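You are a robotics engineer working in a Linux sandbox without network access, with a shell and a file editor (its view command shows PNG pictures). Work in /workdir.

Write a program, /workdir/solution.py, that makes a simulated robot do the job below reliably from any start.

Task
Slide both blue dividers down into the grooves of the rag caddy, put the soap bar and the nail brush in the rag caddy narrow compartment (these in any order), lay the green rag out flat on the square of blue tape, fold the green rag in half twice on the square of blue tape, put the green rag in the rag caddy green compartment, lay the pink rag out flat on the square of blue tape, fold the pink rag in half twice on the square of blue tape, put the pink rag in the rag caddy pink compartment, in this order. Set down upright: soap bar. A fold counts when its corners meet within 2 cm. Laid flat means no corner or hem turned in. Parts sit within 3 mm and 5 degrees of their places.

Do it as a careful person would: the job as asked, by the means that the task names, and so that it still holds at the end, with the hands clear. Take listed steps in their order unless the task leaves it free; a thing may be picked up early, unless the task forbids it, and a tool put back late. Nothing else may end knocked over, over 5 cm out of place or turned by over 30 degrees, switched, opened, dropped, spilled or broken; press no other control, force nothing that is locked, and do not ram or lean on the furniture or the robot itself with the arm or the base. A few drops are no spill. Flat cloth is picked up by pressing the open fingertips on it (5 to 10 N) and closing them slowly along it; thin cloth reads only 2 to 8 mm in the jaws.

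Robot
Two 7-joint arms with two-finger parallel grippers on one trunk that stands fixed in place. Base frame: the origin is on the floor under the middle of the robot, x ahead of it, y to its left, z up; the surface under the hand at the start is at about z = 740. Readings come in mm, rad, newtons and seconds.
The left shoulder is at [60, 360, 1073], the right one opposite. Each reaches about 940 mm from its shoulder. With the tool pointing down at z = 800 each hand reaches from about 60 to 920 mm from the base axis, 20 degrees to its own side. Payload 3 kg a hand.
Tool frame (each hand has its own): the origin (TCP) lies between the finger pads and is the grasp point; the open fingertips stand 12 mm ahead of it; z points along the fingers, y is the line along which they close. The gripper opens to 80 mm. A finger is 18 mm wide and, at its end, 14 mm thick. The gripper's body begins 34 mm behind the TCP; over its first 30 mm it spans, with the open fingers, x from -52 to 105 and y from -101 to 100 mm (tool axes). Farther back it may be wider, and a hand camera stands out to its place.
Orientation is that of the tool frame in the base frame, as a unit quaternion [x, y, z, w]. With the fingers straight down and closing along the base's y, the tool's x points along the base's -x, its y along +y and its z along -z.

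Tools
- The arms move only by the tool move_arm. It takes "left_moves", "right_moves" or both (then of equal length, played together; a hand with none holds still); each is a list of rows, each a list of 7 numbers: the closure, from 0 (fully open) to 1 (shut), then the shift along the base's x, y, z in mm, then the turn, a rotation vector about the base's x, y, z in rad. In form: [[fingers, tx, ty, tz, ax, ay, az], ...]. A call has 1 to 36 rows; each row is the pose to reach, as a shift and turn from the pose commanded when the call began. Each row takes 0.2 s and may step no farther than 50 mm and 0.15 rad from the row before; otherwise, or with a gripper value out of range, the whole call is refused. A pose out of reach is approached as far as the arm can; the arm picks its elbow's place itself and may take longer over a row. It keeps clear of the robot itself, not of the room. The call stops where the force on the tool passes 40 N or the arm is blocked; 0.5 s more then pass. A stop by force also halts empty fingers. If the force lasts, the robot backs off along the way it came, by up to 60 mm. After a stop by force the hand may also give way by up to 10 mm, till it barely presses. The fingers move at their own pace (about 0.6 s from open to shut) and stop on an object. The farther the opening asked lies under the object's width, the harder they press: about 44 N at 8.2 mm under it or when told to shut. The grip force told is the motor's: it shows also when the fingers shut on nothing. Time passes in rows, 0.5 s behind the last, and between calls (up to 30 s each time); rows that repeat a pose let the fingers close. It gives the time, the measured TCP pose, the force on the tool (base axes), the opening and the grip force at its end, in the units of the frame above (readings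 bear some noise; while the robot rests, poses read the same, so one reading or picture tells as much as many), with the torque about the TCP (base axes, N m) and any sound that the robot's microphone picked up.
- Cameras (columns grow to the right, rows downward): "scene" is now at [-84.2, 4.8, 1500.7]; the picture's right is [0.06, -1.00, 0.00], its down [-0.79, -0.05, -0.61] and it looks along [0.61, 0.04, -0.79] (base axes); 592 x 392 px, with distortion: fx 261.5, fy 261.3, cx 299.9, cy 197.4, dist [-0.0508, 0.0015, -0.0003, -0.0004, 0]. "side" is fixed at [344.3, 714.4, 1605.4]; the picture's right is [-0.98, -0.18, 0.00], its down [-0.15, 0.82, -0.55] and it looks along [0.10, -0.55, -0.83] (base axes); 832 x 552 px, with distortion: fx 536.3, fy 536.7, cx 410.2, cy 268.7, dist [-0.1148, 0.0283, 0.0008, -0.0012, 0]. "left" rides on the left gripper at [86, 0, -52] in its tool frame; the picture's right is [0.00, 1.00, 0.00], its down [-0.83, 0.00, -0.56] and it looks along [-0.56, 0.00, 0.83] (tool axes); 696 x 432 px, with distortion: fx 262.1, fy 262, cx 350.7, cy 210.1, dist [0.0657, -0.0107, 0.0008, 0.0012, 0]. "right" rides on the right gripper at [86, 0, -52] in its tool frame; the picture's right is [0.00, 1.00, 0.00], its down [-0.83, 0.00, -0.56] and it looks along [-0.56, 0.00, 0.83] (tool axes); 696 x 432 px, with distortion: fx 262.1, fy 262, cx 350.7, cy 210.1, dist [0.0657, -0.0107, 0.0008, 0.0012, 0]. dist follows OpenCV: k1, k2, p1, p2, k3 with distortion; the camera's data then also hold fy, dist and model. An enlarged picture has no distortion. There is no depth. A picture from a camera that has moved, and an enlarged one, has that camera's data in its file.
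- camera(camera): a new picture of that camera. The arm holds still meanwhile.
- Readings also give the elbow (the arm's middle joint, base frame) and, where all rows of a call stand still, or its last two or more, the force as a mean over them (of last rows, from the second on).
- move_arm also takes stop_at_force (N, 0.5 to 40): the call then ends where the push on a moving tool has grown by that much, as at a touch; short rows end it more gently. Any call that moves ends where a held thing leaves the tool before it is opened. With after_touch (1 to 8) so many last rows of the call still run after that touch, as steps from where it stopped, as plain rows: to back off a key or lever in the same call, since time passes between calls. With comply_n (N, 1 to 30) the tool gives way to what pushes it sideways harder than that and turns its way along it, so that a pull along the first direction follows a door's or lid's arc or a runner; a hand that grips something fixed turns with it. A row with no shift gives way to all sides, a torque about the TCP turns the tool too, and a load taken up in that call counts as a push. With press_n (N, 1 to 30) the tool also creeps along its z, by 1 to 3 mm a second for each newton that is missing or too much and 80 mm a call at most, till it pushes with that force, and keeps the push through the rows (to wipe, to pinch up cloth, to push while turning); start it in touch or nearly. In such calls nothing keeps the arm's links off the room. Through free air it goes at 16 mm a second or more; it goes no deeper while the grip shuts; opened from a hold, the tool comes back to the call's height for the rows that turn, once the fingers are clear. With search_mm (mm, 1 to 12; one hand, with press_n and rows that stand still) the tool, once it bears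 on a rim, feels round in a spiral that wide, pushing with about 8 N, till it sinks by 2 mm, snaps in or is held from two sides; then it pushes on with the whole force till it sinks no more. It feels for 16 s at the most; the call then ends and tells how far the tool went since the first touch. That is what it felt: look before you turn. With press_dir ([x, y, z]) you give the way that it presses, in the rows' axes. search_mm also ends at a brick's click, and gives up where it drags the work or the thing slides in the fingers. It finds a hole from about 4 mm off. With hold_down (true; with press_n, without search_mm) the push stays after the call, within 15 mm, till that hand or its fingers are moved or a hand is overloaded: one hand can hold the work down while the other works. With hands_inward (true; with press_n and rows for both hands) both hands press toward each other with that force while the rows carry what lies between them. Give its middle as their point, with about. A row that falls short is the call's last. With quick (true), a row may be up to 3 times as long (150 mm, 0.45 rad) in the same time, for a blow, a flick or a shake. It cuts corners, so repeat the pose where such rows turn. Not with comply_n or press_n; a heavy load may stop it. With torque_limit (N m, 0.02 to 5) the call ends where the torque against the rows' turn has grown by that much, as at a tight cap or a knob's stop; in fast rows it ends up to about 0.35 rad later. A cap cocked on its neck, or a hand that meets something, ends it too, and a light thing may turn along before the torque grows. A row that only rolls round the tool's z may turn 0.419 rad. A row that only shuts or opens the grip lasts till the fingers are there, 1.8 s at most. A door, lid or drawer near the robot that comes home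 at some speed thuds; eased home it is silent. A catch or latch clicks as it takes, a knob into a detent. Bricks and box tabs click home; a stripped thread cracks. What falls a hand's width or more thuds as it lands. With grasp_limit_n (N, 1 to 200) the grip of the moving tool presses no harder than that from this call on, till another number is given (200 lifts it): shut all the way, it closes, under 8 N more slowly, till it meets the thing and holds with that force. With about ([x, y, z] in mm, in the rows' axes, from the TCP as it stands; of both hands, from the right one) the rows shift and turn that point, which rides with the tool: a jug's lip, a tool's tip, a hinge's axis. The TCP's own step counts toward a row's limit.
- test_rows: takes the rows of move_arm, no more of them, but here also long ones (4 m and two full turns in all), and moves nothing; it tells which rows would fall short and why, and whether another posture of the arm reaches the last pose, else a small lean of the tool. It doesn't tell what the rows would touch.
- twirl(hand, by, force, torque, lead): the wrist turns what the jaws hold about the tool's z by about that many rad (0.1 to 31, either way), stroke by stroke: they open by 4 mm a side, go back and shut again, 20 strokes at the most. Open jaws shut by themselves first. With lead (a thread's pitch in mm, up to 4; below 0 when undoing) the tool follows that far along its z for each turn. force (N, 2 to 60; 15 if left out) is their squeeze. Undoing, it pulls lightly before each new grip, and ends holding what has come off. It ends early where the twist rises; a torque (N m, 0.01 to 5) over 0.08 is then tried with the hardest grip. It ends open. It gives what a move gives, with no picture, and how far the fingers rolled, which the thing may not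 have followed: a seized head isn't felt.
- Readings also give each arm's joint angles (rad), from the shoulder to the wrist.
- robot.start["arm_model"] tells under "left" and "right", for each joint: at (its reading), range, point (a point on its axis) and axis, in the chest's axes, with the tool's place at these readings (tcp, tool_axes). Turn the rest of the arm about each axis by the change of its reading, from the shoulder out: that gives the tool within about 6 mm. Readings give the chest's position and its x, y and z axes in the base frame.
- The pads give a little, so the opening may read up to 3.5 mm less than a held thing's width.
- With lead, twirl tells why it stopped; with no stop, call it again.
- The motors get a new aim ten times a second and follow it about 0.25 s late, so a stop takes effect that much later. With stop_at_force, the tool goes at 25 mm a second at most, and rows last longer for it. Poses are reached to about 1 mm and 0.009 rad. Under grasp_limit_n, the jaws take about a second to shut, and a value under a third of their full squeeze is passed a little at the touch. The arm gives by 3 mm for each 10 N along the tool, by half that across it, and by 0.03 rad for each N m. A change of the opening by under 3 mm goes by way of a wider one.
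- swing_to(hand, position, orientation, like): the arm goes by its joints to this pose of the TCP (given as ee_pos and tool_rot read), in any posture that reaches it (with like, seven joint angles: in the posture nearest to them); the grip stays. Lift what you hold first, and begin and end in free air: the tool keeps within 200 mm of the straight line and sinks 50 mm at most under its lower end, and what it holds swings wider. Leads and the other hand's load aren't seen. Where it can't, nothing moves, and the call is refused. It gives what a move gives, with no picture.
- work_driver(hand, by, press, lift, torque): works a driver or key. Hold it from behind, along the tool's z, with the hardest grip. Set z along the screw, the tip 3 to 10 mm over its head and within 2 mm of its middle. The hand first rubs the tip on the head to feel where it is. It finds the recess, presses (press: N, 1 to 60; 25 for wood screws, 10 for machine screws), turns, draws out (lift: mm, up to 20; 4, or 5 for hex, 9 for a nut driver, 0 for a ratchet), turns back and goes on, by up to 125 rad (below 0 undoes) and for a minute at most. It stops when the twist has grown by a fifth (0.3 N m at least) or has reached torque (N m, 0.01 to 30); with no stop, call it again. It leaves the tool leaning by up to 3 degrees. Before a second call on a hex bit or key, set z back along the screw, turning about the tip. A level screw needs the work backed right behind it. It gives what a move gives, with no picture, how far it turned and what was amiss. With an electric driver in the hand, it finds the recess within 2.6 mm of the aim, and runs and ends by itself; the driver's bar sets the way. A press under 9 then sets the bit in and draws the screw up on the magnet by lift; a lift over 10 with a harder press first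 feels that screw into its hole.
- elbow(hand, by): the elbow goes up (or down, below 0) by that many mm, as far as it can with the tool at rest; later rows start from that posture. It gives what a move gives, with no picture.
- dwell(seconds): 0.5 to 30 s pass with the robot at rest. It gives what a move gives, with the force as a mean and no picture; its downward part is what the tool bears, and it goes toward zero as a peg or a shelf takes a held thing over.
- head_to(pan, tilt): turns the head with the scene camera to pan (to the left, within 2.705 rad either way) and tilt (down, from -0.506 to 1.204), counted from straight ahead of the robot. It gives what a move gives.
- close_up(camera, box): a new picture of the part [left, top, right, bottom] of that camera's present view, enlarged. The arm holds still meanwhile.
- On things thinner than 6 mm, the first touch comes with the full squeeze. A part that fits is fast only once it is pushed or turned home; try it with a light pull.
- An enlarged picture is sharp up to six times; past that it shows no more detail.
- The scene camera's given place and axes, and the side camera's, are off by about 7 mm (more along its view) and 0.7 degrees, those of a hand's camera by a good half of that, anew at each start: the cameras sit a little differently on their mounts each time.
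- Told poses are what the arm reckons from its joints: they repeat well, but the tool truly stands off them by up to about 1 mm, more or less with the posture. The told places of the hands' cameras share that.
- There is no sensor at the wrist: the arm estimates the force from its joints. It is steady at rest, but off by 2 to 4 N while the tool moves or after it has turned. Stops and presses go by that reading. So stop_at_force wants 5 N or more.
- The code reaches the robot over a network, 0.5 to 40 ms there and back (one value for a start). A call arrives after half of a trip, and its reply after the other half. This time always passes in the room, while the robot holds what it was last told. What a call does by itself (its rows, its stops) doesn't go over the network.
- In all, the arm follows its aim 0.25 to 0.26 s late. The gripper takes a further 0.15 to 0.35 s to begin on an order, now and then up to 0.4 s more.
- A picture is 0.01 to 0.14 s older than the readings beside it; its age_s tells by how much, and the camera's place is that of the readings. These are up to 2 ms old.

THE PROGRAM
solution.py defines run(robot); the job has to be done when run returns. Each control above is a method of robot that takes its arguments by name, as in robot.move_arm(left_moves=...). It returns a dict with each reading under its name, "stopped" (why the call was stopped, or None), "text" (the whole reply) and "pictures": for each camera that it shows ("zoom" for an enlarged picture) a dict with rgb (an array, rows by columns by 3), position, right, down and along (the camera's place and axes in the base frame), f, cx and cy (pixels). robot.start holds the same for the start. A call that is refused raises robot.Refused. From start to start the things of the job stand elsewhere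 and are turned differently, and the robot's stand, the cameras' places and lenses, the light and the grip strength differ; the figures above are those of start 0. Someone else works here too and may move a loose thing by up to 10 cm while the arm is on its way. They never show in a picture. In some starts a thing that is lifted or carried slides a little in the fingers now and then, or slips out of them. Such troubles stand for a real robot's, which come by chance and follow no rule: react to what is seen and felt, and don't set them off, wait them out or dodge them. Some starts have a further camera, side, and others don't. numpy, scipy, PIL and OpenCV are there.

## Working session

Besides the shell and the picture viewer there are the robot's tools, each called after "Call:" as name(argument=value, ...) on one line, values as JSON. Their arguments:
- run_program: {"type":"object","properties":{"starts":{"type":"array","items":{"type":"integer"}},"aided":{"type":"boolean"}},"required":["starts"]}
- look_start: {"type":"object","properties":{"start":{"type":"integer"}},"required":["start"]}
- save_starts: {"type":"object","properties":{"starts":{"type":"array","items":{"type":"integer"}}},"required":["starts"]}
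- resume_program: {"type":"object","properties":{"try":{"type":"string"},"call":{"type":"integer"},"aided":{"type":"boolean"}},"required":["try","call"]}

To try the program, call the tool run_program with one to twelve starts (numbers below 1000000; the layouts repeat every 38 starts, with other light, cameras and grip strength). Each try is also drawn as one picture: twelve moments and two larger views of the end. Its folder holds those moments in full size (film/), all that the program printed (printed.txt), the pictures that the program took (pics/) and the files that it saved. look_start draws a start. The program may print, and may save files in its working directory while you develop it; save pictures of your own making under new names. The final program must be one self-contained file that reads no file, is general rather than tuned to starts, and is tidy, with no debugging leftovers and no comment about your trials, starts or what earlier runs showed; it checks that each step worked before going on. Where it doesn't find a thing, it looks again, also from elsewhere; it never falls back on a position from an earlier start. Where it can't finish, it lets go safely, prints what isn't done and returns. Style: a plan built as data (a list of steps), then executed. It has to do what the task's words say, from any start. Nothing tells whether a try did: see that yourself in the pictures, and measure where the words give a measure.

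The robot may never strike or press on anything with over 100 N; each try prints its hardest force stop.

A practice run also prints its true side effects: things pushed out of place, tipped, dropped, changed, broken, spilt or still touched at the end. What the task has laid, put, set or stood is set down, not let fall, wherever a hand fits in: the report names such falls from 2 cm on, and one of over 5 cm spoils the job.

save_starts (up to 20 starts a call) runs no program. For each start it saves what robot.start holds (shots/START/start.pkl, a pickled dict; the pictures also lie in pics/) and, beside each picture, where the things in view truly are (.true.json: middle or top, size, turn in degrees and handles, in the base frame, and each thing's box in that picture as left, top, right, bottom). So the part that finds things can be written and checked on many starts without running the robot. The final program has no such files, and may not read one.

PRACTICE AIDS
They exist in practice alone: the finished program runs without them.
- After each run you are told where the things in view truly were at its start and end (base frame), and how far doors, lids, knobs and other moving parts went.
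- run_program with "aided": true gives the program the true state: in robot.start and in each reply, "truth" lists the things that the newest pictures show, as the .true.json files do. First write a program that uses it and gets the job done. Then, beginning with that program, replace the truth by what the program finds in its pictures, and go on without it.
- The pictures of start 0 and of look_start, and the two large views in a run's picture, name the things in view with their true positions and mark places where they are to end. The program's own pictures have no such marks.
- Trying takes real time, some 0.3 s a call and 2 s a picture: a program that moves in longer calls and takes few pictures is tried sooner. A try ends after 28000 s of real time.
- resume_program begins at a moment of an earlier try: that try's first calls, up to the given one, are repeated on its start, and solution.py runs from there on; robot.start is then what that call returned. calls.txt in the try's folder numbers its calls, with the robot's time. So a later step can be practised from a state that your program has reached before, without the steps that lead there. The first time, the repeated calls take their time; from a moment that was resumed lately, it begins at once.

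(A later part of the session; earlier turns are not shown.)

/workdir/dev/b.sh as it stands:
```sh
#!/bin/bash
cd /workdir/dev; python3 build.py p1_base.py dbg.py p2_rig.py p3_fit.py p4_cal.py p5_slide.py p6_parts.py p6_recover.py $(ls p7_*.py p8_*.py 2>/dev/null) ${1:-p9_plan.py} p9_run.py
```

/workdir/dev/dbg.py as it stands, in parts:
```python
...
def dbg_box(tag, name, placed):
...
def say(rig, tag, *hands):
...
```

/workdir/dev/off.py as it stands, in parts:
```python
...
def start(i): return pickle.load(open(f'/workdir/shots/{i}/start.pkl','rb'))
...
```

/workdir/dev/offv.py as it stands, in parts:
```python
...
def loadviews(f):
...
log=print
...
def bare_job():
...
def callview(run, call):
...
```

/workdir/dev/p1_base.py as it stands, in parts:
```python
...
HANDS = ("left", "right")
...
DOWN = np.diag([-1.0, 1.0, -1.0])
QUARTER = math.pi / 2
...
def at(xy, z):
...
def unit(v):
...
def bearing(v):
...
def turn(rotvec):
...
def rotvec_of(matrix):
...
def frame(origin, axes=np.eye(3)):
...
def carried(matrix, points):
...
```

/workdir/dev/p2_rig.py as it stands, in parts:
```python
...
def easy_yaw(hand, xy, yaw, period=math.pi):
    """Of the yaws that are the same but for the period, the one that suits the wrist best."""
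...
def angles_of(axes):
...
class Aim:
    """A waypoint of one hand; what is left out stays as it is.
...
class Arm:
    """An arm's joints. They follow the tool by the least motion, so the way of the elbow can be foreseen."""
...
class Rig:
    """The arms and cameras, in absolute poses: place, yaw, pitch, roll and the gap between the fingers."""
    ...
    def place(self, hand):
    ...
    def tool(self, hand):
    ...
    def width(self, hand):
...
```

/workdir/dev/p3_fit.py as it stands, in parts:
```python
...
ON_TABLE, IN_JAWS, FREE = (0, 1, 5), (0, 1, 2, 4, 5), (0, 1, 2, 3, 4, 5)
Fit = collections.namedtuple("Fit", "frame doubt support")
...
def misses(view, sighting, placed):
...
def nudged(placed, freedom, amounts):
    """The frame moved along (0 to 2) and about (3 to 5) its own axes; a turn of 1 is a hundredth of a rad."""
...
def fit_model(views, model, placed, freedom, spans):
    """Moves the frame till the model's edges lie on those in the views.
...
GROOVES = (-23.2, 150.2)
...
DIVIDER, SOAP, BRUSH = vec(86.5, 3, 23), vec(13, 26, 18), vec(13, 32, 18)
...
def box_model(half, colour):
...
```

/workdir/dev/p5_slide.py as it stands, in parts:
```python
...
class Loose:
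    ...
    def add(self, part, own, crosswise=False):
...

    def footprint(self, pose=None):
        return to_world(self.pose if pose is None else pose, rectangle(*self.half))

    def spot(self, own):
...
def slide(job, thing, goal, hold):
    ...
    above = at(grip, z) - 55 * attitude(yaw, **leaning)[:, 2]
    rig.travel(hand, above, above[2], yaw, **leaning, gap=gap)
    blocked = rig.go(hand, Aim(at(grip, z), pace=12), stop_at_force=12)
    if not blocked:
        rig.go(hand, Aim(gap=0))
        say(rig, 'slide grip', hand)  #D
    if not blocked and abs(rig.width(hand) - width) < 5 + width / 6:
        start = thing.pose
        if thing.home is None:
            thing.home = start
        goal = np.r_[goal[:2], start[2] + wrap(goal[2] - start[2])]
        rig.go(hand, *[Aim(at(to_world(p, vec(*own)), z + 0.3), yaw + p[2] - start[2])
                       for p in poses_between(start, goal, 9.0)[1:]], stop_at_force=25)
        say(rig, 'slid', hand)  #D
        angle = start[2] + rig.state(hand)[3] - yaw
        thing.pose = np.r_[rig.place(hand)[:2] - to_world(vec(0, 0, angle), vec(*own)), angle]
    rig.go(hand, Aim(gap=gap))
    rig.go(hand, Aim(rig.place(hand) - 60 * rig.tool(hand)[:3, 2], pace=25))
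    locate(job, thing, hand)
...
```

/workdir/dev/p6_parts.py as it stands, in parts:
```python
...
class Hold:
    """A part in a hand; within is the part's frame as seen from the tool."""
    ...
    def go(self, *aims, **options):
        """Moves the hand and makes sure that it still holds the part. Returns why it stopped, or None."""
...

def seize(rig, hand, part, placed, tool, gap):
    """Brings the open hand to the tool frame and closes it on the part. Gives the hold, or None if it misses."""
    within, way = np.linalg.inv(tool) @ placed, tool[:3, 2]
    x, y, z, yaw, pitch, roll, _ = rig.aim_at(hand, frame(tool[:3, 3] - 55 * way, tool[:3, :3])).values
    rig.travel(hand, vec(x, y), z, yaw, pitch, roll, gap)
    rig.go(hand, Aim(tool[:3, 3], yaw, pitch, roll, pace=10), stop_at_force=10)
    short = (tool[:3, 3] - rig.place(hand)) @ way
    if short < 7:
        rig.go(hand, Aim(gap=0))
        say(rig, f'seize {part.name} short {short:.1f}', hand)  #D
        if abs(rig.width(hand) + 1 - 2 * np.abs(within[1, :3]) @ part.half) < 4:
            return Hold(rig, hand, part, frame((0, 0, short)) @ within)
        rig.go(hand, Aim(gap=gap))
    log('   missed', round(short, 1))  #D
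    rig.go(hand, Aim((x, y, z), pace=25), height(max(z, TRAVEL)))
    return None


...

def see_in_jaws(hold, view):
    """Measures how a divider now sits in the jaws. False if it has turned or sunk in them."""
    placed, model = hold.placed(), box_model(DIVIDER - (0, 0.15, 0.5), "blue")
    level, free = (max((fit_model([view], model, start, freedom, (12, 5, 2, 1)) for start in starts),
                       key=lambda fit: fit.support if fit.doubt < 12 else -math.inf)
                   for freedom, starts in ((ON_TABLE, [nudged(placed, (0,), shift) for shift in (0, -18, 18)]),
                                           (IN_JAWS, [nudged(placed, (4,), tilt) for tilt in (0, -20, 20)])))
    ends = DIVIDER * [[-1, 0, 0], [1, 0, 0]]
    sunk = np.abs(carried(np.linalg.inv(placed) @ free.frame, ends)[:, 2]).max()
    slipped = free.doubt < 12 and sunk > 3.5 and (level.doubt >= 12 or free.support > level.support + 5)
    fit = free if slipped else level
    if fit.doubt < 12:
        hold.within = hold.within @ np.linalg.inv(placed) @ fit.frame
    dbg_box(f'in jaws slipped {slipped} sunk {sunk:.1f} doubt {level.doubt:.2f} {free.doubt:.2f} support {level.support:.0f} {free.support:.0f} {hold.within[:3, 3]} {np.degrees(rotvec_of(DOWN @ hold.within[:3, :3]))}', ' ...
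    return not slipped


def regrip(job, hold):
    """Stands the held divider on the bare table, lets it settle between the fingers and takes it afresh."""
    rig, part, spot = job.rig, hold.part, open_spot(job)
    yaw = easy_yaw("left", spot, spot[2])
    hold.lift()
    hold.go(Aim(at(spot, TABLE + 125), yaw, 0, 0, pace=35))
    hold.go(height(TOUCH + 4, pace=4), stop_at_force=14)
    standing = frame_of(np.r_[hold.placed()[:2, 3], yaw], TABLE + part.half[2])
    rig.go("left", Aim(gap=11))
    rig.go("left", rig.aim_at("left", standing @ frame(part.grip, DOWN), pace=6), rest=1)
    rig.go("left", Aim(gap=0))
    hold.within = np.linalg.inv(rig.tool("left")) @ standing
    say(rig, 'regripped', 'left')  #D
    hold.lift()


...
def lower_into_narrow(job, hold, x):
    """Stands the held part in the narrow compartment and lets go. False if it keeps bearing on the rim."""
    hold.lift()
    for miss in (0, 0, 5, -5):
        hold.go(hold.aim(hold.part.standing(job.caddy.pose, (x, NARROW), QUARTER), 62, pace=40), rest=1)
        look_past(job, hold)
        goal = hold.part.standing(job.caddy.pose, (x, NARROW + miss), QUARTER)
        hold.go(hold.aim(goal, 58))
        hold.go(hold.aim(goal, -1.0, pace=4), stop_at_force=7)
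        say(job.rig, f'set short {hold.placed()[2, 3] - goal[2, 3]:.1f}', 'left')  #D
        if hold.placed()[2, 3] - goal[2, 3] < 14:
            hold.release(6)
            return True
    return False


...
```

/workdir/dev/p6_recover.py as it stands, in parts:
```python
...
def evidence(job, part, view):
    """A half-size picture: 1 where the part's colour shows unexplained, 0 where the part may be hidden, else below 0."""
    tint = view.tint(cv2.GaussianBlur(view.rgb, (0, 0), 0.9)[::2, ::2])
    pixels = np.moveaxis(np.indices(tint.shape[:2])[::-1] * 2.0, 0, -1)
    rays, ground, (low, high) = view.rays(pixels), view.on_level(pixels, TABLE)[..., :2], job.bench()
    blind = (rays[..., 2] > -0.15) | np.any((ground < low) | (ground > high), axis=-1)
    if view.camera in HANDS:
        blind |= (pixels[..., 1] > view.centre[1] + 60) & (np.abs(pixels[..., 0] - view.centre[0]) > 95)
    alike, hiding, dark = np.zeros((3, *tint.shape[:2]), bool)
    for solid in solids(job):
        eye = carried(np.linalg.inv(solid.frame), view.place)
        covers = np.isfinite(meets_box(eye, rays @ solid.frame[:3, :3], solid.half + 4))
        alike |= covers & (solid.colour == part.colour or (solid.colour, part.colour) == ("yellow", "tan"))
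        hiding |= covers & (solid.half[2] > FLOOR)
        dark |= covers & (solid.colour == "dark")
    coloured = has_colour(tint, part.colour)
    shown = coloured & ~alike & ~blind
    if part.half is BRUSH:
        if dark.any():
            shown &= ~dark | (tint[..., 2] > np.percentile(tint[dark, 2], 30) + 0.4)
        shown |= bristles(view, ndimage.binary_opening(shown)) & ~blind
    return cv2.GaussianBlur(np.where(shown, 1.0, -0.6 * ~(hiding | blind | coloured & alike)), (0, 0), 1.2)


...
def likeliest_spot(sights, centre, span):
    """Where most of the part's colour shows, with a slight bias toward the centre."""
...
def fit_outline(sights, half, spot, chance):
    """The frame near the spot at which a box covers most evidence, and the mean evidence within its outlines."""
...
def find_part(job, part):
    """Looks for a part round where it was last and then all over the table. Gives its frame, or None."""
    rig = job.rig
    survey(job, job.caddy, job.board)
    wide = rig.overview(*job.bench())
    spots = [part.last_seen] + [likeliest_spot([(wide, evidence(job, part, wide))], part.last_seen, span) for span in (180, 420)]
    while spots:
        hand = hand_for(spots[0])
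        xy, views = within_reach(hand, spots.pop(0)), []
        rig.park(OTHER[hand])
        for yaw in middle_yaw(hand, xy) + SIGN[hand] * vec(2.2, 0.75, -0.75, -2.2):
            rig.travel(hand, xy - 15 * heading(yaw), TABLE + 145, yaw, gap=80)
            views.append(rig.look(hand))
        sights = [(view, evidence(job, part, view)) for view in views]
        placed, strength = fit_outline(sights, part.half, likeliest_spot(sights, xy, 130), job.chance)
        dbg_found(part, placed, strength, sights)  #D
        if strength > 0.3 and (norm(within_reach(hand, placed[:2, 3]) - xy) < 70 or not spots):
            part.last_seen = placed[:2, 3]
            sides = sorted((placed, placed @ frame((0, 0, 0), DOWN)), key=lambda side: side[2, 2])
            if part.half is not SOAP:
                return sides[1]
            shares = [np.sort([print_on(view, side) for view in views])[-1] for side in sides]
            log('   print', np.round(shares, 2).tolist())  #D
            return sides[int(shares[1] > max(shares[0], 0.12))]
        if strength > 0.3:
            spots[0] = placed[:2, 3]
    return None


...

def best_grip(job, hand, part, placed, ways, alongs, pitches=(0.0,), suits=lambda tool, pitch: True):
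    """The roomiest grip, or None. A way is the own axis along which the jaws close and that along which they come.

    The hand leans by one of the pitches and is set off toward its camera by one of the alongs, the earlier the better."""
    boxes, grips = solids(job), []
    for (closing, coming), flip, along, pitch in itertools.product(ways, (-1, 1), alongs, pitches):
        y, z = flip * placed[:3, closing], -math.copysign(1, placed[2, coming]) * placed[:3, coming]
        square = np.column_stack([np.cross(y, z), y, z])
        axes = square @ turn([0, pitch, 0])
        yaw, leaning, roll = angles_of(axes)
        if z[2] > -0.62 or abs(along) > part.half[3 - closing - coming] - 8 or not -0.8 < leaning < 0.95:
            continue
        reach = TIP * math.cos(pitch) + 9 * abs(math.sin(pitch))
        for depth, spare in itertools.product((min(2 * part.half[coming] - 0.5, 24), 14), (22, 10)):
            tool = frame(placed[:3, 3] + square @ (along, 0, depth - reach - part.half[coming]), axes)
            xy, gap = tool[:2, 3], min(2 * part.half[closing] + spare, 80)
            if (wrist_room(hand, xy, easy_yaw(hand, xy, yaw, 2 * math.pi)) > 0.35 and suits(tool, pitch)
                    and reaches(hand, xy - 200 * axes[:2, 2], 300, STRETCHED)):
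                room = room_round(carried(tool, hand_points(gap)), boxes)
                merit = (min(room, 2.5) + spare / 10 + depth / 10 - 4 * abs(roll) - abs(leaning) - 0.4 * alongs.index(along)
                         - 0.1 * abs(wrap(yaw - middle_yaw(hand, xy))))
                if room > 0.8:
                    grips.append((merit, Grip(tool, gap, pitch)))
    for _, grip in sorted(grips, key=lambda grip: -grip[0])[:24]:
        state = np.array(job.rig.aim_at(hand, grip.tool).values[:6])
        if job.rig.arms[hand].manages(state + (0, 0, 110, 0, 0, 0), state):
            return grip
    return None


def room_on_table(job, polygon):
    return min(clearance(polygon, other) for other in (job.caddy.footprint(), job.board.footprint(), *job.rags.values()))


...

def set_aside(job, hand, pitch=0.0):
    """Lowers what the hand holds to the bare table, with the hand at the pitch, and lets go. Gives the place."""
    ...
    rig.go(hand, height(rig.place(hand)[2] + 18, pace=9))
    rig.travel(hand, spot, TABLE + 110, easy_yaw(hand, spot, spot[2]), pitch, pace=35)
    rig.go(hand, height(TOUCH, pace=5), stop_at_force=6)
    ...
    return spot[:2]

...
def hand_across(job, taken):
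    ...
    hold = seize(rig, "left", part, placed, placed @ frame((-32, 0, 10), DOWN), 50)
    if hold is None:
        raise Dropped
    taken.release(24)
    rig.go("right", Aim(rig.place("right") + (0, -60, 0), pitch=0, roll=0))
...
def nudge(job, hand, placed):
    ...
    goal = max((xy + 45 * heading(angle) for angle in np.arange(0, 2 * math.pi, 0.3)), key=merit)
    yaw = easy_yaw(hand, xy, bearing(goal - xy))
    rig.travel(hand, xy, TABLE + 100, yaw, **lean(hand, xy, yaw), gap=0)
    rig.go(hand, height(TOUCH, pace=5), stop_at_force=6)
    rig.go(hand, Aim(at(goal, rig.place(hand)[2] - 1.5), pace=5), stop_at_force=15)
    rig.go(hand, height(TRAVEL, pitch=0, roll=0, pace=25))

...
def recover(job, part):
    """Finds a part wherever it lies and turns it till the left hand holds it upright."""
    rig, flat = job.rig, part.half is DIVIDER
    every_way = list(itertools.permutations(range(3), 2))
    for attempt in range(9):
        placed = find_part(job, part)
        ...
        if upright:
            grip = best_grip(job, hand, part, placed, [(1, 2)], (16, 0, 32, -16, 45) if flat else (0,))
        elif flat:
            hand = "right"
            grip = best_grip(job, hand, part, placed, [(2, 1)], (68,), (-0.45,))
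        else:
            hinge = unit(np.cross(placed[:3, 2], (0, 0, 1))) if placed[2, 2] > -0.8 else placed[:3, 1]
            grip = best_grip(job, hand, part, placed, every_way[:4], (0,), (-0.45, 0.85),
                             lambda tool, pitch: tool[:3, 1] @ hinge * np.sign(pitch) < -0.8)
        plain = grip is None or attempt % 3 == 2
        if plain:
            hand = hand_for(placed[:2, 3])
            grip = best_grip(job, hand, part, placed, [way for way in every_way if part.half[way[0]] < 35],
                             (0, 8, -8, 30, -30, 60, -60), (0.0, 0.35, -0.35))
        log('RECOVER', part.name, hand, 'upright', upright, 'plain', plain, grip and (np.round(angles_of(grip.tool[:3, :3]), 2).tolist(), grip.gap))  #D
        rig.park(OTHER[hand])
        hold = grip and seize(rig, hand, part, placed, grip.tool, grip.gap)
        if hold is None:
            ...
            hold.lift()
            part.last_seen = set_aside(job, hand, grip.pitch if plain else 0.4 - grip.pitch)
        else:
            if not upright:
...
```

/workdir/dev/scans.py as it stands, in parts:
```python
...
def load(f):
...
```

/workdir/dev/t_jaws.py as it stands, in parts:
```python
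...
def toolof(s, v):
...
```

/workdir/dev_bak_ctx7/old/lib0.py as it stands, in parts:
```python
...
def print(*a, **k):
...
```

View /tmp/m.png

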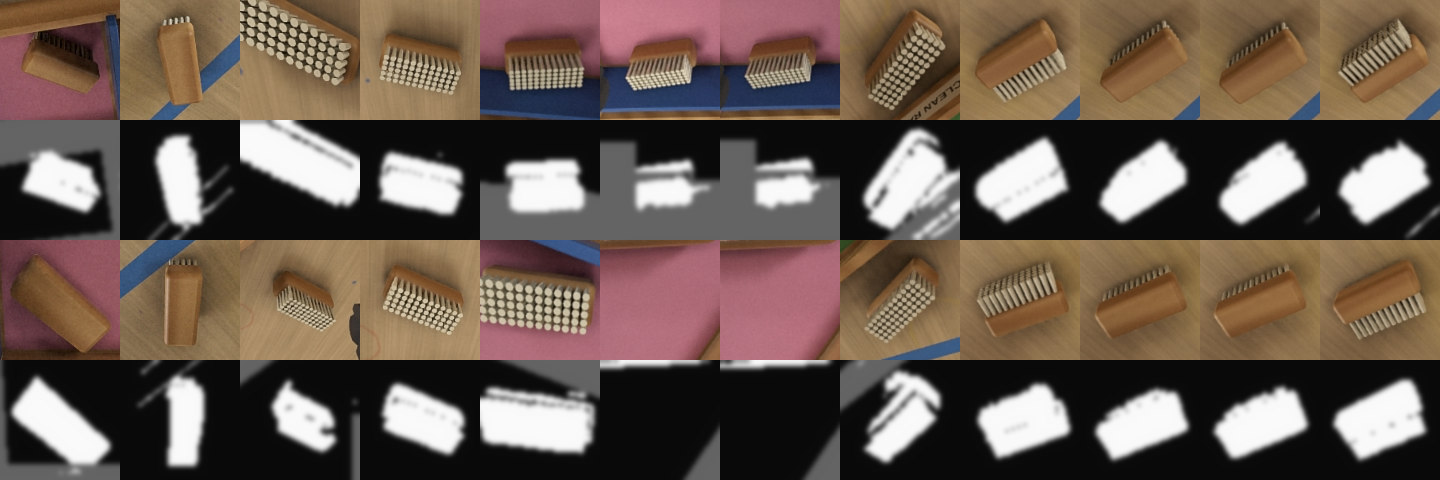

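```bash
cd /workdir/dev; python3 - <<'EOF'
def sub(f,a,b):
    s=open(f).read(); assert s.count(a)==1,(f,a,s.count(a))
    open(f,'w').write(s.replace(a,b))
f='p6_parts.py'
s=open(f).read()
a=s.index('def see_in_jaws'); b=s.index('    ends = DIVIDER * [[-1, 0, 0]')
s=s[:a]+'''def see_in_jaws(hold, view):
    """Measures how a divider now sits in the jaws. False if it has turned or sunk in them."""
    placed, whole = hold.placed(), box_model(DIVIDER - (0, 0.15, 0.5), "blue")

    def edgewise(eye):
        """A side that is seen at a grazing angle mirrors the mats and does not show as blue."""
        return whole(eye * (1, 0, 1))

    def best(freedom, starts):
        fits = [fit_model([view], model, start, freedom, (12, 5, 2, 1)) for model in (whole, edgewise) for start in starts]
        return max(fits, key=lambda fit: fit.support if fit.doubt < 12 else -math.inf)

    level = best(ON_TABLE, [nudged(placed, (0,), shift) for shift in (0, -18, 18)])
    free = best(IN_JAWS, [nudged(placed, (4,), tilt) for tilt in (0, -20, 20)])
'''+s[b:]
open(f,'w').write(s)
sub(f,'''def seize(rig, hand, part, placed, tool, gap):
    """Brings the open hand to the tool frame and closes it on the part. Gives the hold, or None if it misses."""''','''def seize(rig, hand, part, placed, tool, gap, anyhow=False):
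    """Brings the open hand to the tool frame and closes it on the part. Gives the hold, or None if it misses.

    Unless the part may be taken anyhow, the opening has to agree with its size."""''')
sub(f,'Aim(tool[:3, 3], yaw, pitch, roll, pace=10), stop_at_force=10)','Aim(tool[:3, 3] + 3 * anyhow * way, yaw, pitch, roll, pace=10), stop_at_force=10)')
sub(f,'''        if abs(rig.width(hand) + 1 - 2 * np.abs(within[1, :3]) @ part.half) < 4:''','''        if rig.width(hand) > 3 and (anyhow or abs(rig.width(hand) + 1 - 2 * np.abs(within[1, :3]) @ part.half) < 4):''')
sub(f,'for miss in (0, 0, 5, -5):','for miss in (0, -2, 2, -4, 4, 6):')
f='p6_recover.py'
sub(f,'''            part.last_seen = placed[:2, 3]
            sides = sorted(''','''            part.last_seen = placed[:2, 3]
            if part.half is BRUSH and abs(placed[2, 0]) > 0.72:
                placed = frame((0, 0, BRUSH[2] - BRUSH[0])) @ placed @ frame((0, 0, 0), turn([0, QUARTER, 0]))
            sides = sorted(''')
sub(f,'''then all over the table. Gives its frame, or None."""''','''then all over the table. Gives its frame, or None.

    The brush fits its compartment on its side as well, so it then counts as upright."""''')
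s=open(f).read()
a=s.index('def best_grip'); b=s.index('def room_on_table')
body=s[a:b].replace('def best_grip(job, hand, part, placed,','def best_grip(job, hand, half, placed,').replace('part.half','half').replace('''(min(2 * half[coming] - 0.5, 24), 14), (22, 10))''','''{min(2 * half[coming] - 0.5, 24), 14, min(half[coming] - 1, 14)}, (22, 10))''')
s=s[:a]+body+'''def any_grip(job, hand, part, placed):
    """A grip that only has to lift the part: square to its faces or, failing that, level across its length."""
    ways = [way for way in itertools.permutations(range(3), 2) if part.half[way[0]] < 35]
    alongs, pitches = (0, 8, -8, 30, -30, 60, -60, 76, -76), (0.0, 0.35, -0.35)
    length = placed[:3, np.argmax(part.half)]
    across = unit(np.cross((0, 0, 1), length))
    axes = np.column_stack([length, across, np.cross(length, across)])
    extent = np.abs(axes.T @ placed[:3, :3]) @ part.half
    return (best_grip(job, hand, part.half, placed, ways, alongs, pitches)
            or best_grip(job, hand, extent, frame(placed[:3, 3], axes), [(1, 2)], alongs, pitches))


'''+s[b:]
s=s.replace('best_grip(job, hand, part, placed, [(1, 2)]','best_grip(job, hand, part.half, placed, [(1, 2)]').replace('best_grip(job, hand, part, placed, [(2, 1)]','best_grip(job, hand, part.half, placed, [(2, 1)]').replace('best_grip(job, hand, part, placed, every_way[:4]','best_grip(job, hand, part.half, placed, [(0, 1), (0, 2), (1, 0), (1, 2)]')
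s=s.replace('''            grip = best_grip(job, hand, part, placed, [way for way in every_way if part.half[way[0]] < 35],
                             (0, 8, -8, 30, -30, 60, -60), (0.0, 0.35, -0.35))
''','''            grip = any_grip(job, hand, part, placed)
''').replace('''    every_way = list(itertools.permutations(range(3), 2))
''','').replace('seize(rig, hand, part, placed, grip.tool, grip.gap)','seize(rig, hand, part, placed, grip.tool, grip.gap, plain)')
s=s.replace('''def set_aside(job, hand, pitch=0.0):''','''def set_aside(job, hand, pitch=0.0, twist=0.0):''').replace('easy_yaw(hand, spot, spot[2]), pitch, pace=35)','easy_yaw(hand, spot, spot[2] + twist), pitch, pace=35)')
s=s.replace('''            part.last_seen = set_aside(job, hand, grip.pitch if plain else 0.4 - grip.pitch)
''','''            if plain:
                part.last_seen = set_aside(job, hand, grip.pitch, 0.0 if flat else job.chance.uniform(-1.5, 1.5))
            else:
                part.last_seen = set_aside(job, hand, 0.4 - grip.pitch)
''')
s=s.replace('''    rig.go(hand, Aim(at(goal, rig.place(hand)[2] - 1.5), pace=5), stop_at_force=15)
''','''    rig.go(hand, Aim(rows=5), Aim(at(goal, rig.place(hand)[2]), pace=4), press_n=9)
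    say(rig, f'nudged from {xy} to {goal}', hand)  #D
''')
s=s.replace('''    yaw = easy_yaw(hand, xy, bearing(goal - xy))
''','''    yaw = easy_yaw(hand, xy, bearing(goal - xy))
    for thing in (job.caddy, job.board):
        thing.remember()
''')
s=s.replace('for attempt in range(9):','for attempt in range(12):').replace('plain = grip is None or attempt % 3 == 2','plain = grip is None or misses >= 2')
s=s.replace('''    rig, flat = job.rig, part.half is DIVIDER
    for attempt in range(12):''','''    rig, flat, misses = job.rig, part.half is DIVIDER, 0
    for _ in range(12):''').replace('''        if hold is None:
            if plain:
                nudge''','''        misses = 0 if plain or hold else misses + 1
        if hold is None:
            if plain:
                nudge''').replace('misses','failures')
open(f,'w').write(s)
f='p5_slide.py'
sub(f,'''        if thing.home is None:
            thing.home = start
''','''        thing.remember()
''')
sub(f,'''    def footprint(self, pose=None):''','''    def remember(self):
        """Notes where it belongs before it is first moved."""
        if self.home is None:
            self.home = self.pose

    def footprint(self, pose=None):''')
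EOF
./b.sh plan_rigid.py; python3 lint.py; cat > t_j3.py <<'EOF'
from offv import *
from t_jaws import toolof
import re,offv
offv.dbg_box=lambda tag,*a:print('   ',tag)
class R: pass
for n in (0,3,5,7,9,13,15,18):
    run=f'042_start{n}'
    L=[l for l in open(f'/workdir/runs/{run}/log.txt') if 'in jaws' in l]
    for l in L[:2] if n==18 else L[-1:]:
        c=int(re.search(r' c(\d+)',l).group(1)); v=callview(run,c); T=toolof(n,v)
        r=R(); r.tool=lambda h:T; r.width=lambda h:5
        h=Hold(r,'left',None,np.linalg.inv(frame((-16,0,10),DOWN))); print(n,end=''); see_in_jaws(h,v)
for run,k in (('042_start0','k04'),('042_start10','k04'),('042_start17','k04'),('042_start17','k18')):
    fs=sorted(glob.glob(f'/workdir/runs/{run}/k*_found.pkl')); f=fs[0] if k=='k04' else fs[-1]
    d=pickle.load(open(f,'rb'))[0]; views=loadviews(f)
    j=bare_job(); j.square=d['square']; j.caddy.pose=d['caddy']; j.board.pose=d['board']; j.board.load.pop(j.dividers[0])
    if '17' not in run: j.board.load.pop(j.dividers[1]); j.caddy.add(j.dividers[0],(0,GROOVES[0]))
    j.rig=Rig.__new__(Rig); st=pickle.load(open('/workdir/shots/0/start.pkl','rb')); j.rig.arms={h:Arm(st,h) for h in HANDS}
    part=j.dividers[0]; sights=[(v,evidence(j,part,v)) for v in views]; xy=np.mean([v.place[:2] for v in views],0)
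    placed,s=fit_outline(sights,part.half,likeliest_spot(sights,xy,130),j.chance)
    g=any_grip(j,'left',part,placed); print(run,placed[:3,3],g and (g.tool[:3,3],np.round(angles_of(g.tool[:3,:3]),2).tolist(),g.gap))
EOF
python3 t_j3.py
```

```text
2542 lines
0    in jaws slipped False sunk 1.5 doubt 0.44 2.67 support 88 94 [-16.    0.1  10. ] [-0.  -0.  -0.1]
3    in jaws slipped False sunk 2.5 doubt 0.48 3.62 support 76 91 [-16.5  -0.2  10. ] [-0.  -0.   0.2]
5    in jaws slipped False sunk 1.8 doubt 1.03 2.72 support 55 81 [-14.9   0.5  10. ] [ 0. -0. -0.]
7    in jaws slipped False sunk 1.5 doubt 0.46 2.69 support 77 87 [-14.7   0.4  10. ] [ 0.  -0.  -0.1]
9    in jaws slipped False sunk 1.7 doubt 0.53 4.30 support 60 68 [-15.6  -0.1  10. ] [0.  0.  0.2]
13    in jaws slipped False sunk 2.6 doubt 0.56 3.70 support 73 85 [-15.5  -0.5  10. ] [-0.   0.   0.4]
15    in jaws slipped False sunk 1.3 doubt 0.48 2.67 support 66 76 [-15.2   1.1  10. ] [-0. -0. -0.]
18    in jaws slipped True sunk 21.8 doubt 0.44 4.30 support 71 85 [-22.1  -4.   28.5] [-0.1 -2.2  0.5]
18    in jaws slipped True sunk 21.0 doubt 0.44 3.52 support 67 92 [-12.3  -4.4  30. ] [ 0.  -0.7  0.3]
042_start0 [536.3 101.7 745. ] (array([536. , 102.6, 757.9]), [0.26, -0.01, -0.08], np.float64(68.0))
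042_start10 [493.8 450.8 767. ] (array([434.2, 467.3, 771.1]), [-0.27, 0.17, 0.02], np.float64(56.0))
042_start17 [482.5 -42.8 769.8] (array([482.5, -43. , 780.8]), [-0.22, -0.0, 0.02], np.float64(28.0))
042_start17 [453.1 -43.9 744. ] (array([453. , -44.3, 757. ]), [-0.33, 0.0, 0.03], np.float64(68.0))
```

```bash
cd /workdir/dev; python3 - <<'EOF'
def sub(f,a,b):
    s=open(f).read(); assert s.count(a)==1,(f,a,s.count(a))
    open(f,'w').write(s.replace(a,b))
f='p6_parts.py'
s=open(f).read()
a=s.index('    def best(freedom, starts):'); b=s.index('def regrip')
s=s[:a]+'''    def best(freedom, starts):
        fits = [fit_model([view], model, start, freedom, (12, 5, 2, 1)) for model in (whole, edgewise) for start in starts]
        fits = [fit for fit in fits if fit.doubt < 12 and abs(carried(to_tool, fit.frame[:3, 3])[1]) < 2]
        return max(fits, key=lambda fit: fit.support, default=Fit(placed, math.inf, -math.inf))

    level = best(ON_TABLE, [nudged(placed, (0,), shift) for shift in (0, -18, 18)])
    free = best(IN_JAWS, [nudged(placed, (4,), tilt) for tilt in (0, -20, 20)])
    sunk = np.abs(carried(np.linalg.inv(placed) @ free.frame, DIVIDER * [[-1, 0, 0], [1, 0, 0]])[:, 2]).max()
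    slipped = sunk > 4 and free.support > level.support + 5
    hold.within = to_tool @ (free if slipped else level).frame
    dbg_box(f'in jaws slipped {slipped} sunk {sunk:.1f} doubt {level.doubt:.2f} {free.doubt:.2f} support {level.support:.0f} {free.support:.0f} {hold.within[:3, 3]} {np.degrees(rotvec_of(DOWN @ hold.within[:3, :3]))}', 'divider', hold.placed())  #D
    return not slipped


'''+s[b:]
s=s.replace('''    placed, whole = hold.placed(), box_model(DIVIDER - (0, 0.15, 0.5), "blue")
''','''    placed, to_tool = hold.placed(), np.linalg.inv(hold.rig.tool("left"))
    whole = box_model(DIVIDER - (0, 0.15, 0.5), "blue")
''')
open(f,'w').write(s)
EOF
sed -i '/^for run,k in/,$d' t_j3.py; python3 t_j3.py; cat tr2.py | head -40
```

```text
0    in jaws slipped False sunk 1.5 doubt 0.44 2.67 support 88 94 [-16.    0.1  10. ] [-0.  -0.  -0.1]
3    in jaws slipped False sunk 2.5 doubt 0.48 3.62 support 76 91 [-16.5  -0.2  10. ] [-0.  -0.   0.2]
5    in jaws slipped False sunk 1.8 doubt 1.03 2.72 support 55 81 [-14.9   0.5  10. ] [ 0. -0. -0.]
7    in jaws slipped False sunk 1.5 doubt 0.46 2.69 support 77 87 [-14.7   0.4  10. ] [ 0.  -0.  -0.1]
9    in jaws slipped False sunk 1.7 doubt 0.53 4.30 support 60 68 [-15.6  -0.1  10. ] [0.  0.  0.2]
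13    in jaws slipped False sunk 2.6 doubt 0.56 3.70 support 73 85 [-15.5  -0.5  10. ] [-0.   0.   0.4]
15    in jaws slipped False sunk 1.3 doubt 0.48 2.67 support 66 76 [-15.2   1.1  10. ] [-0. -0. -0.]
18    in jaws slipped False sunk 2.4 doubt 0.44 3.02 support 71 64 [-13.4   0.1  10. ] [-0. -0.  0.]
18    in jaws slipped False sunk 1.9 doubt 0.44 2.30 support 67 67 [-7.1  0.1 10. ] [-0.  0.  0.]
import sys,re,glob
for d in sorted(glob.glob(f'/workdir/runs/{sys.argv[1]}_start*'),key=lambda d:int(d.split('start')[1])):
    out=''
    for l in open(d+'/log.txt'):
        c=l.split()[1] if l[0].isdigit() else ''
        if '=====' in l: out+='\n  ['+l.split('===== ')[1].strip()[:14]+']'
        elif m:=re.search(r'OUTLINE area (\S+) corners (\d+) .* hems (\d)',l): out+=f' |{c} {m[1][1:4]}c{m[2]}h{m[3]}'
        elif m:=re.search(r'SCAN length (\d+)',l): out+=f' L{m[1]}'
        elif m:=re.search(r'TOOK \w+ w (\S+).*corners at \[(.*)\]',l): out+=' t'+('('+','.join(m[2].split()[:3])+')' if float(m[1])>.9 else 'X')
        elif m:=re.search(r'relay sense (\S+)',l): out+=' R'+m[1]
        elif m:=re.search(r'diagonals (\S+) (\S+)',l): out+=f' d{float(m[1]):.0f}/{float(m[2]):.0f}'
        elif 'STOP' in l: out+=f' STOP{c}'
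        elif 'DROPPED' in l: out+=f' DROP{c}'
        elif 'FLAT' in l: out+=f' FLAT{c}'
        elif m:=re.search(r'FOLD1 miss (\[.*?\]) (\[.*?\])',l): out+=' F1'+re.sub(r'\s+',' ',m[1]+m[2])
        elif m:=re.search(r'(FOLD2|STOWED) \w+ spread (\S+)',l): out+=f' {m[1]}{c}={m[2]}'
        elif 'TROUBLE' in l or 'Traceback' in l: out+=' TROUBLE'
    print('##',d.split('/')[-1],out)
```

```bash
cd /workdir/dev; python3 tr2.py 036; python3 tr2.py 035; cat t_pack.py | head -50; cat t_air.py | head -60; nproc
```

```text
## 036_start0 
  [square]
  [clear]
  [green] |c46 .25c4h0 STOPc48 L314 t(28,82,144) L327 t(53,70,93) |c105 .56c2h1 R-1 STOPc112 DROPc112 |c120 .96c3h2 R-1 |c132 .97c3h2 R-1 |c144 .97c3h2 R-1 STOPc147 DROPc148 |c158 .36c2h0 L201 t(20,71,79) L326 t(76,87,117) |c218 .61c3h0 STOPc224 DROPc225 STOPc227 |c236 .34c1h0 L289 t(28,84,95) L332 t(62,78,88) |c295 .44c2h0 STOPc301 STOPc303 DROPc303 STOPc305 |c314 .28c1h0 L302 t(34,81,113) L317 t(25,81,150) L327 tX L329 t(52,67,81) |c423 .50c0h0 STOPc429 STOPc431 DROPc431 STOPc433 |c442 .32c2h0 L236 t(17,154,165) L331 t(75,83,120) TROUBLE
## 036_start2 
  [square]
  [clear]
  [green] |c45 .27c4h0 STOPc51 STOPc53 DROPc53 STOPc55 |c64 .34c4h0 L266 t(32,49,122) L323 t(20,82,121) |c124 .71c3h2 R-1 |c135 .92c3h2 R-1 |c146 .96c4h4 d361/371 |c152 .00c4h4 d372/380 STOPc155 |c158 .00c4h4 d375/378 FLATc158 F1[ 5. -1. 8.][ 6. -0. 2.] FOLD2c182=14.2 STOWEDc192=252.8
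  [pink] |c194 .35c3h0 L329 t(26,110,130) L333 t(56,66,119) |c254 .68c2h1 R-1 |c265 .87c3h2 R-1 STOPc267 STOPc270 DROPc272 |c280 .87c3h2 R-1 |c291 .87c3h2 R-1 STOPc294 |c302 .87c3h2 R-1 |c313 .87c3h2 R-1 |c325 .88c3h2 R-1 |c336 .88c3h2 R-1 |c347 .88c3h2 R-1 STOPc350 DROPc351 |c361 .38c1h0 L338 t(61,81,104) |c396 .71c2h0 L284 t(17,84,89) L316 t(20,76,154) L327 t(71,86,104) TROUBLE
## 036_start3 
  [square]
  [clear]
  [green] |c35 .23c1h0 STOPc41 STOPc43 DROPc43 STOPc45 |c54 .27c1h0 L235 t(23,124,137) L280 t(35,62,67) L333 t(59,68,96) |c138 .53c1h0 L302 t(28,76,144) L326 t(86,89,94) |c198 .43c1h0 L314 t(28,67,83) L324 t(62,81,91) |c258 .54c2h1 R-1 STOPc265 DROPc265 |c275 .35c1h0 L239 t(35,54,132) L328 t(69,79,107) |c334 .56c2h1 R-1 |c345 .95c4h4 d357/370 |c351 .99c4h4 d372/373 FLATc351 F1[ 6. 5.1 11. ][4. 0. 3.] FOLD2c375=30.3 DROPc381 |c385 .27c2h0 L172 t(62,81,85) L239 t(22,28,129) L236 t(67,80,237) L242 t(48,72,229) L250 t(44,48,169) L310 t(54,69,103) |c544 .71c0h0 L315 t(25,91,133) L338 t(70,74,90) |c603 .63c2h1 R-1 |c614 .92c4h4 d355/372 |c620 .98c4h4 d373/373 FLATc620 F1[7. 4. 0.][ 4. -1. 1.] FOLD2c644=14.2 DROPc650
  [pink] |c654 .40c1h0 L326 t(19,103,111) L327 t(58,100,103) |c714 .66c2h1 R-1 |c726 .94c3h2 R-1 |c739 .86c3h1 R1 |c750 .93c3h2 R-1 DROPc758 |c767 .93c3h2 R-1 STOPc777 DROPc777 |c787 .94c3h2 R1 |c798 .94c3h2 R-1 STOPc800 STOPc803 DROPc805 STOPc808 |c814 .94c3h2 R-1 STOPc816 DROPc821 STOPc824 STOPc826 |c831 .94c3h2 R-1 STOPc841 DROPc841 |c851 .95c3h2 R-1 DROPc859 STOPc863 |c869 .95c3h1 L301 t(24,81,83) L309 t(30,112,123) L332 t(67,79,84) TROUBLE
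## 036_start4 
  [square]
  [clear]
  [green] |c35 .29c4h0 L288 t(23,76,167) L330 t(68,76,94) |c94 .42c1h0 L334 t(21,127,134) L339 t(56,66,73) |c153 .56c2h1 R-1 |c164 .89c2h1 R-1 |c176 .94c1h0 L320 t(27,81,99) L323 t(76,82,88) |c235 .54c1h0 L301 t(21,127,141) L319 t(60,106,120) |c295 .50c0h0 L322 t(23,125,126) L321 t(93,104,109) |c354 .33c0h0 L310 t(29,140,149) L335 t(76,86,107) |c413 .63c1h0 L297 t(21,110,137) L316 t(20,126,136) L335 t(76,81,106) |c498 .65c1h0 STOPc504 STOPc506 DROPc506 STOPc508 |c517 .31c1h0 L314 t(18,108,126) L338 t(58,70,83) |c577 .37c2h0 L305 t(19,108,172) L332 t(57,87,95) TROUBLE
## 036_start6 
  [square]
  [clear]
  [green] |c45 .27c2h0 L232 t(28,46,169) L291 t(39,56,139) L314 tX L318 tX L319 t(62,72,114) |c177 .60c6h0 L303 t(31,88,145) L311 t(27,91,126) L311 tX L318 tX L321 t(46,75,130) |c307 .74c2h1 R-1 |c318 .93c4h4 d362/368 STOPc321 |c324 .98c4h4 d368/378 |c330 .00c4h4 d375/378 FLATc330 F1[5. 3.1 0. ][7. 1.1 0. ] FOLD2c354=34.7 STOWEDc364=132.7
  [pink] |c366 .37c3h0 L354 t(82,93,122) STOPc395 DROPc395 |c404 .35c1h0 L310 t(20,97,105) L317 t(27,82,153) L326 STOPc479 t(60,80,133) |c488 .67c2h1 R-1 DROPc495 |c503 .65c2h1 R-1 DROPc510 |c518 .65c2h1 R-1 DROPc525 |c533 .65c2h1 R-1 DROPc540 |c548 .64c2h1 R-1 DROPc555 |c563 .64c2h1 R-1 |c577 .97c4h4 d365/371 STOPc580 |c584 .00c4h4 d373/378 FLATc584 F1[7. 0.9 5. ][7. 1.9 1. ] FOLD2c608=12.1 STOWEDc618=80.2
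## 036_start7 
  [square]
  [clear]
  [green] |c44 .25c2h0 STOPc50 STOPc52 DROPc52 STOPc54 |c63 .23c1h0 L226 t(18,57,111) L333 t(62,79,87) |c123 .54c2h0 L284 t(20,103,148) L326 t(80,81,148) |c182 .35c1h0 L322 STOPc204 t(24,122,146) L332 t(60,81,114) |c241 .51c1h0 L323 t(23,97,143) L330 t(60,75,82) |c300 .40c2h0 L278 t(37,125,185) L319 t(20,114,145) L325 t(62,84,110) |c386 .49c1h0 L315 t(19,136,141) L330 t(59,96,97) |c445 .53c0h0 L328 t(19,144,152) L339 t(60,66,69) |c504 .52c0h0 L296 t(17,111,133) L333 t(58,87,114) |c564 .53c0h0 L321 t(25,151,156) L329 t(57,90,103) |c623 .54c0h0 L309 t(22,116,142) L332 t(57,114,134) |c682 .52c1h0 L290 t(33,102,120) L370 t(60,86,114) TROUBLE
## 036_start9 
  [square]
  [clear] STOPc47 STOPc55 STOPc63 STOPc71 STOPc79 STOPc87 TROUBLE
## 036_start10 
  [square]
  [clear]
  [green] |c45 .27c3h0 L288 tX L299 tX L306 t(26,85,167) L320 t(59,69,71) |c151 .50c0h0 L303 t(21,89,128) L328 t(42,58,123) |c210 .43c0h0 L275 t(5,169,173) L309 t(25,153,182) DROPc270 |c278 .30c1h0 STOPc284 DROPc285 STOPc287 |c296 .26c2h0 L262 t(30,71,177) L332 t(69,77,101) |c356 .63c3h1 R-1 |c367 .91c4h3 R-1 STOPc370 |c378 .85c4h2 R-1 |c389 .91c3h2 R-1 |c401 .94c3h2 R-1 |c412 .94c3h2 R-1 STOPc415 STOPc421 |c423 .94c2h1 R-1 STOPc426 TROUBLE
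## 035_start1 
  [square]
  [clear]
  [flat] |c44 .23c2h0 STOPc47 L340 t(57,72,81) |c79 .41c2h0 L334 t(32,101,106) L320 t(72,73,93) |c138 .69c2h1 R-1 DROPc141 |c149 .69c2h1 R-1 |c160 .95c4h4 R-1 TROUBLE
from offv import *
import re,glob
for f in ('p7_a_see',): exec(open(f'/workdir/dev/{f}.py').read())
ims=[]
for st in (2,3,6):
    run=f'036_start{st}'
    pics=sorted(glob.glob(f'/workdir/runs/{run}/pics/*.png'),key=lambda f:int(f.split('/')[-1].split('_')[0]))
    code=''.join(p.split('_')[-1][0] for p in pics)
    packs=sorted(glob.glob(f'/workdir/runs/{run}/d*_pack.pkl'),key=lambda f:int(re.search(r'/d(\d+)_',f)[1]))
    for m,pk in zip(re.finditer('zlrzzl',code),packs):
        t=pickle.load(open(pk,'rb'))['truth']; c=np.array(t['own_corners'])
        row=[]
        for k in (3,4):
            v=runview(run,pics[m.start()+k].split('/')[-1][:-4])
            cen=c[:,:2].mean(0)+(-60,60 if k==4 else -20); hw=vec(110,110 if k==4 else 170)
            top=TopView(v,cen-hw,cen+hw,TABLE+6,0.7); im=topimg(top)
            if k==4:
                for p in c: cv2.circle(im,tuple(toppx(top,p).astype(int).tolist()),3,(0,0,255),1)
            row.append(im)
        ims.append(row[1])
cv2.imwrite('/tmp/m.png',np.hstack(ims))
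import glob,pickle,numpy as np,cv2,re,sys
def airs(run='036'):
    out=[]
    for d in sorted(glob.glob(f'/workdir/runs/{run}_start*')):
        fs=sorted(glob.glob(d+'/d*_top.pkl'),key=lambda f:int(re.search(r'd(\d+)_top',f)[1]))
        L=open(d+'/log.txt').read().split('OUTLINE area ')
        for k,f in enumerate(fs):
            prev=L[k]
            if 'TOOK' in prev and 'DROPPED' not in prev and '=====' not in prev.split('TOOK')[-1]:
                out.append((d.split('start')[1]+':'+re.search(r'd(\d+)_top',f)[1],float(L[k+1][:5]),f))
    return out
if __name__=='__main__':
    ims=[]
    for tag,a,f in airs():
        o=pickle.load(open(f,'rb')); im=np.ascontiguousarray(o['rgb'][::-1,::-1,::-1])
        for i,c in enumerate(o['truth']):
            p=c[:2]-o['low']; p=(int(im.shape[1]-1-p[1]),int(im.shape[0]-1-p[0])); cv2.circle(im,p,5,(0,0,0),2); cv2.putText(im,str(i),(p[0]+5,p[1]),0,.7,(0,0,200),2)
        c=o['truth'][:,:2].mean(0)-o['low']; m=(im.shape[1]-1-c[1],im.shape[0]-1-c[0])
        im=cv2.getRectSubPix(im,(400,330),m); im=cv2.resize(im,(220,182),interpolation=cv2.INTER_AREA)
        cv2.putText(im,tag+f' {a:.2f}',(3,177),0,.5,(0,255,255),2); ims.append(im)
    print(len(ims))
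    while len(ims)%8: ims.append(ims[0]*0)
    cv2.imwrite('/tmp/m.png',np.vstack([np.hstack(ims[i:i+8]) for i in range(0,len(ims),8)]))
2Traceback (most recent call last):
  File "/workdir/dev/tr2.py", line 11, in <module>
    elif m:=re.search(r'diagonals (\S+) (\S+)',l): out+=f' d{float(m[1]):.0f}/{float(m[2]):.0f}'
                                                             ~~~~~^^^^^^
ValueError: could not convert string to float: '[368.7'
```

```bash
cd /workdir/runs; python3 - <<'EOF'
import cv2,glob,numpy as np
rows=[]
for d in sorted(glob.glob('036_start*'),key=lambda d:int(d.split('start')[1])):
    fs=sorted(glob.glob(d+'/d*_outline.jpg'))[:12]
    ims=[]
    for f in fs:
        im=cv2.imread(f); s=160/max(im.shape[:2]); im=cv2.resize(im,None,fx=s,fy=s,interpolation=cv2.INTER_AREA)
        ims.append(np.pad(im,((0,162-im.shape[0]),(0,162-im.shape[1]),(0,0))))
    while len(ims)<12: ims.append(np.zeros((162,162,3),np.uint8))
    rows.append(np.hstack(ims))
cv2.imwrite('/tmp/m.png',np.vstack(rows))
EOF
```

```text
(no output)
```

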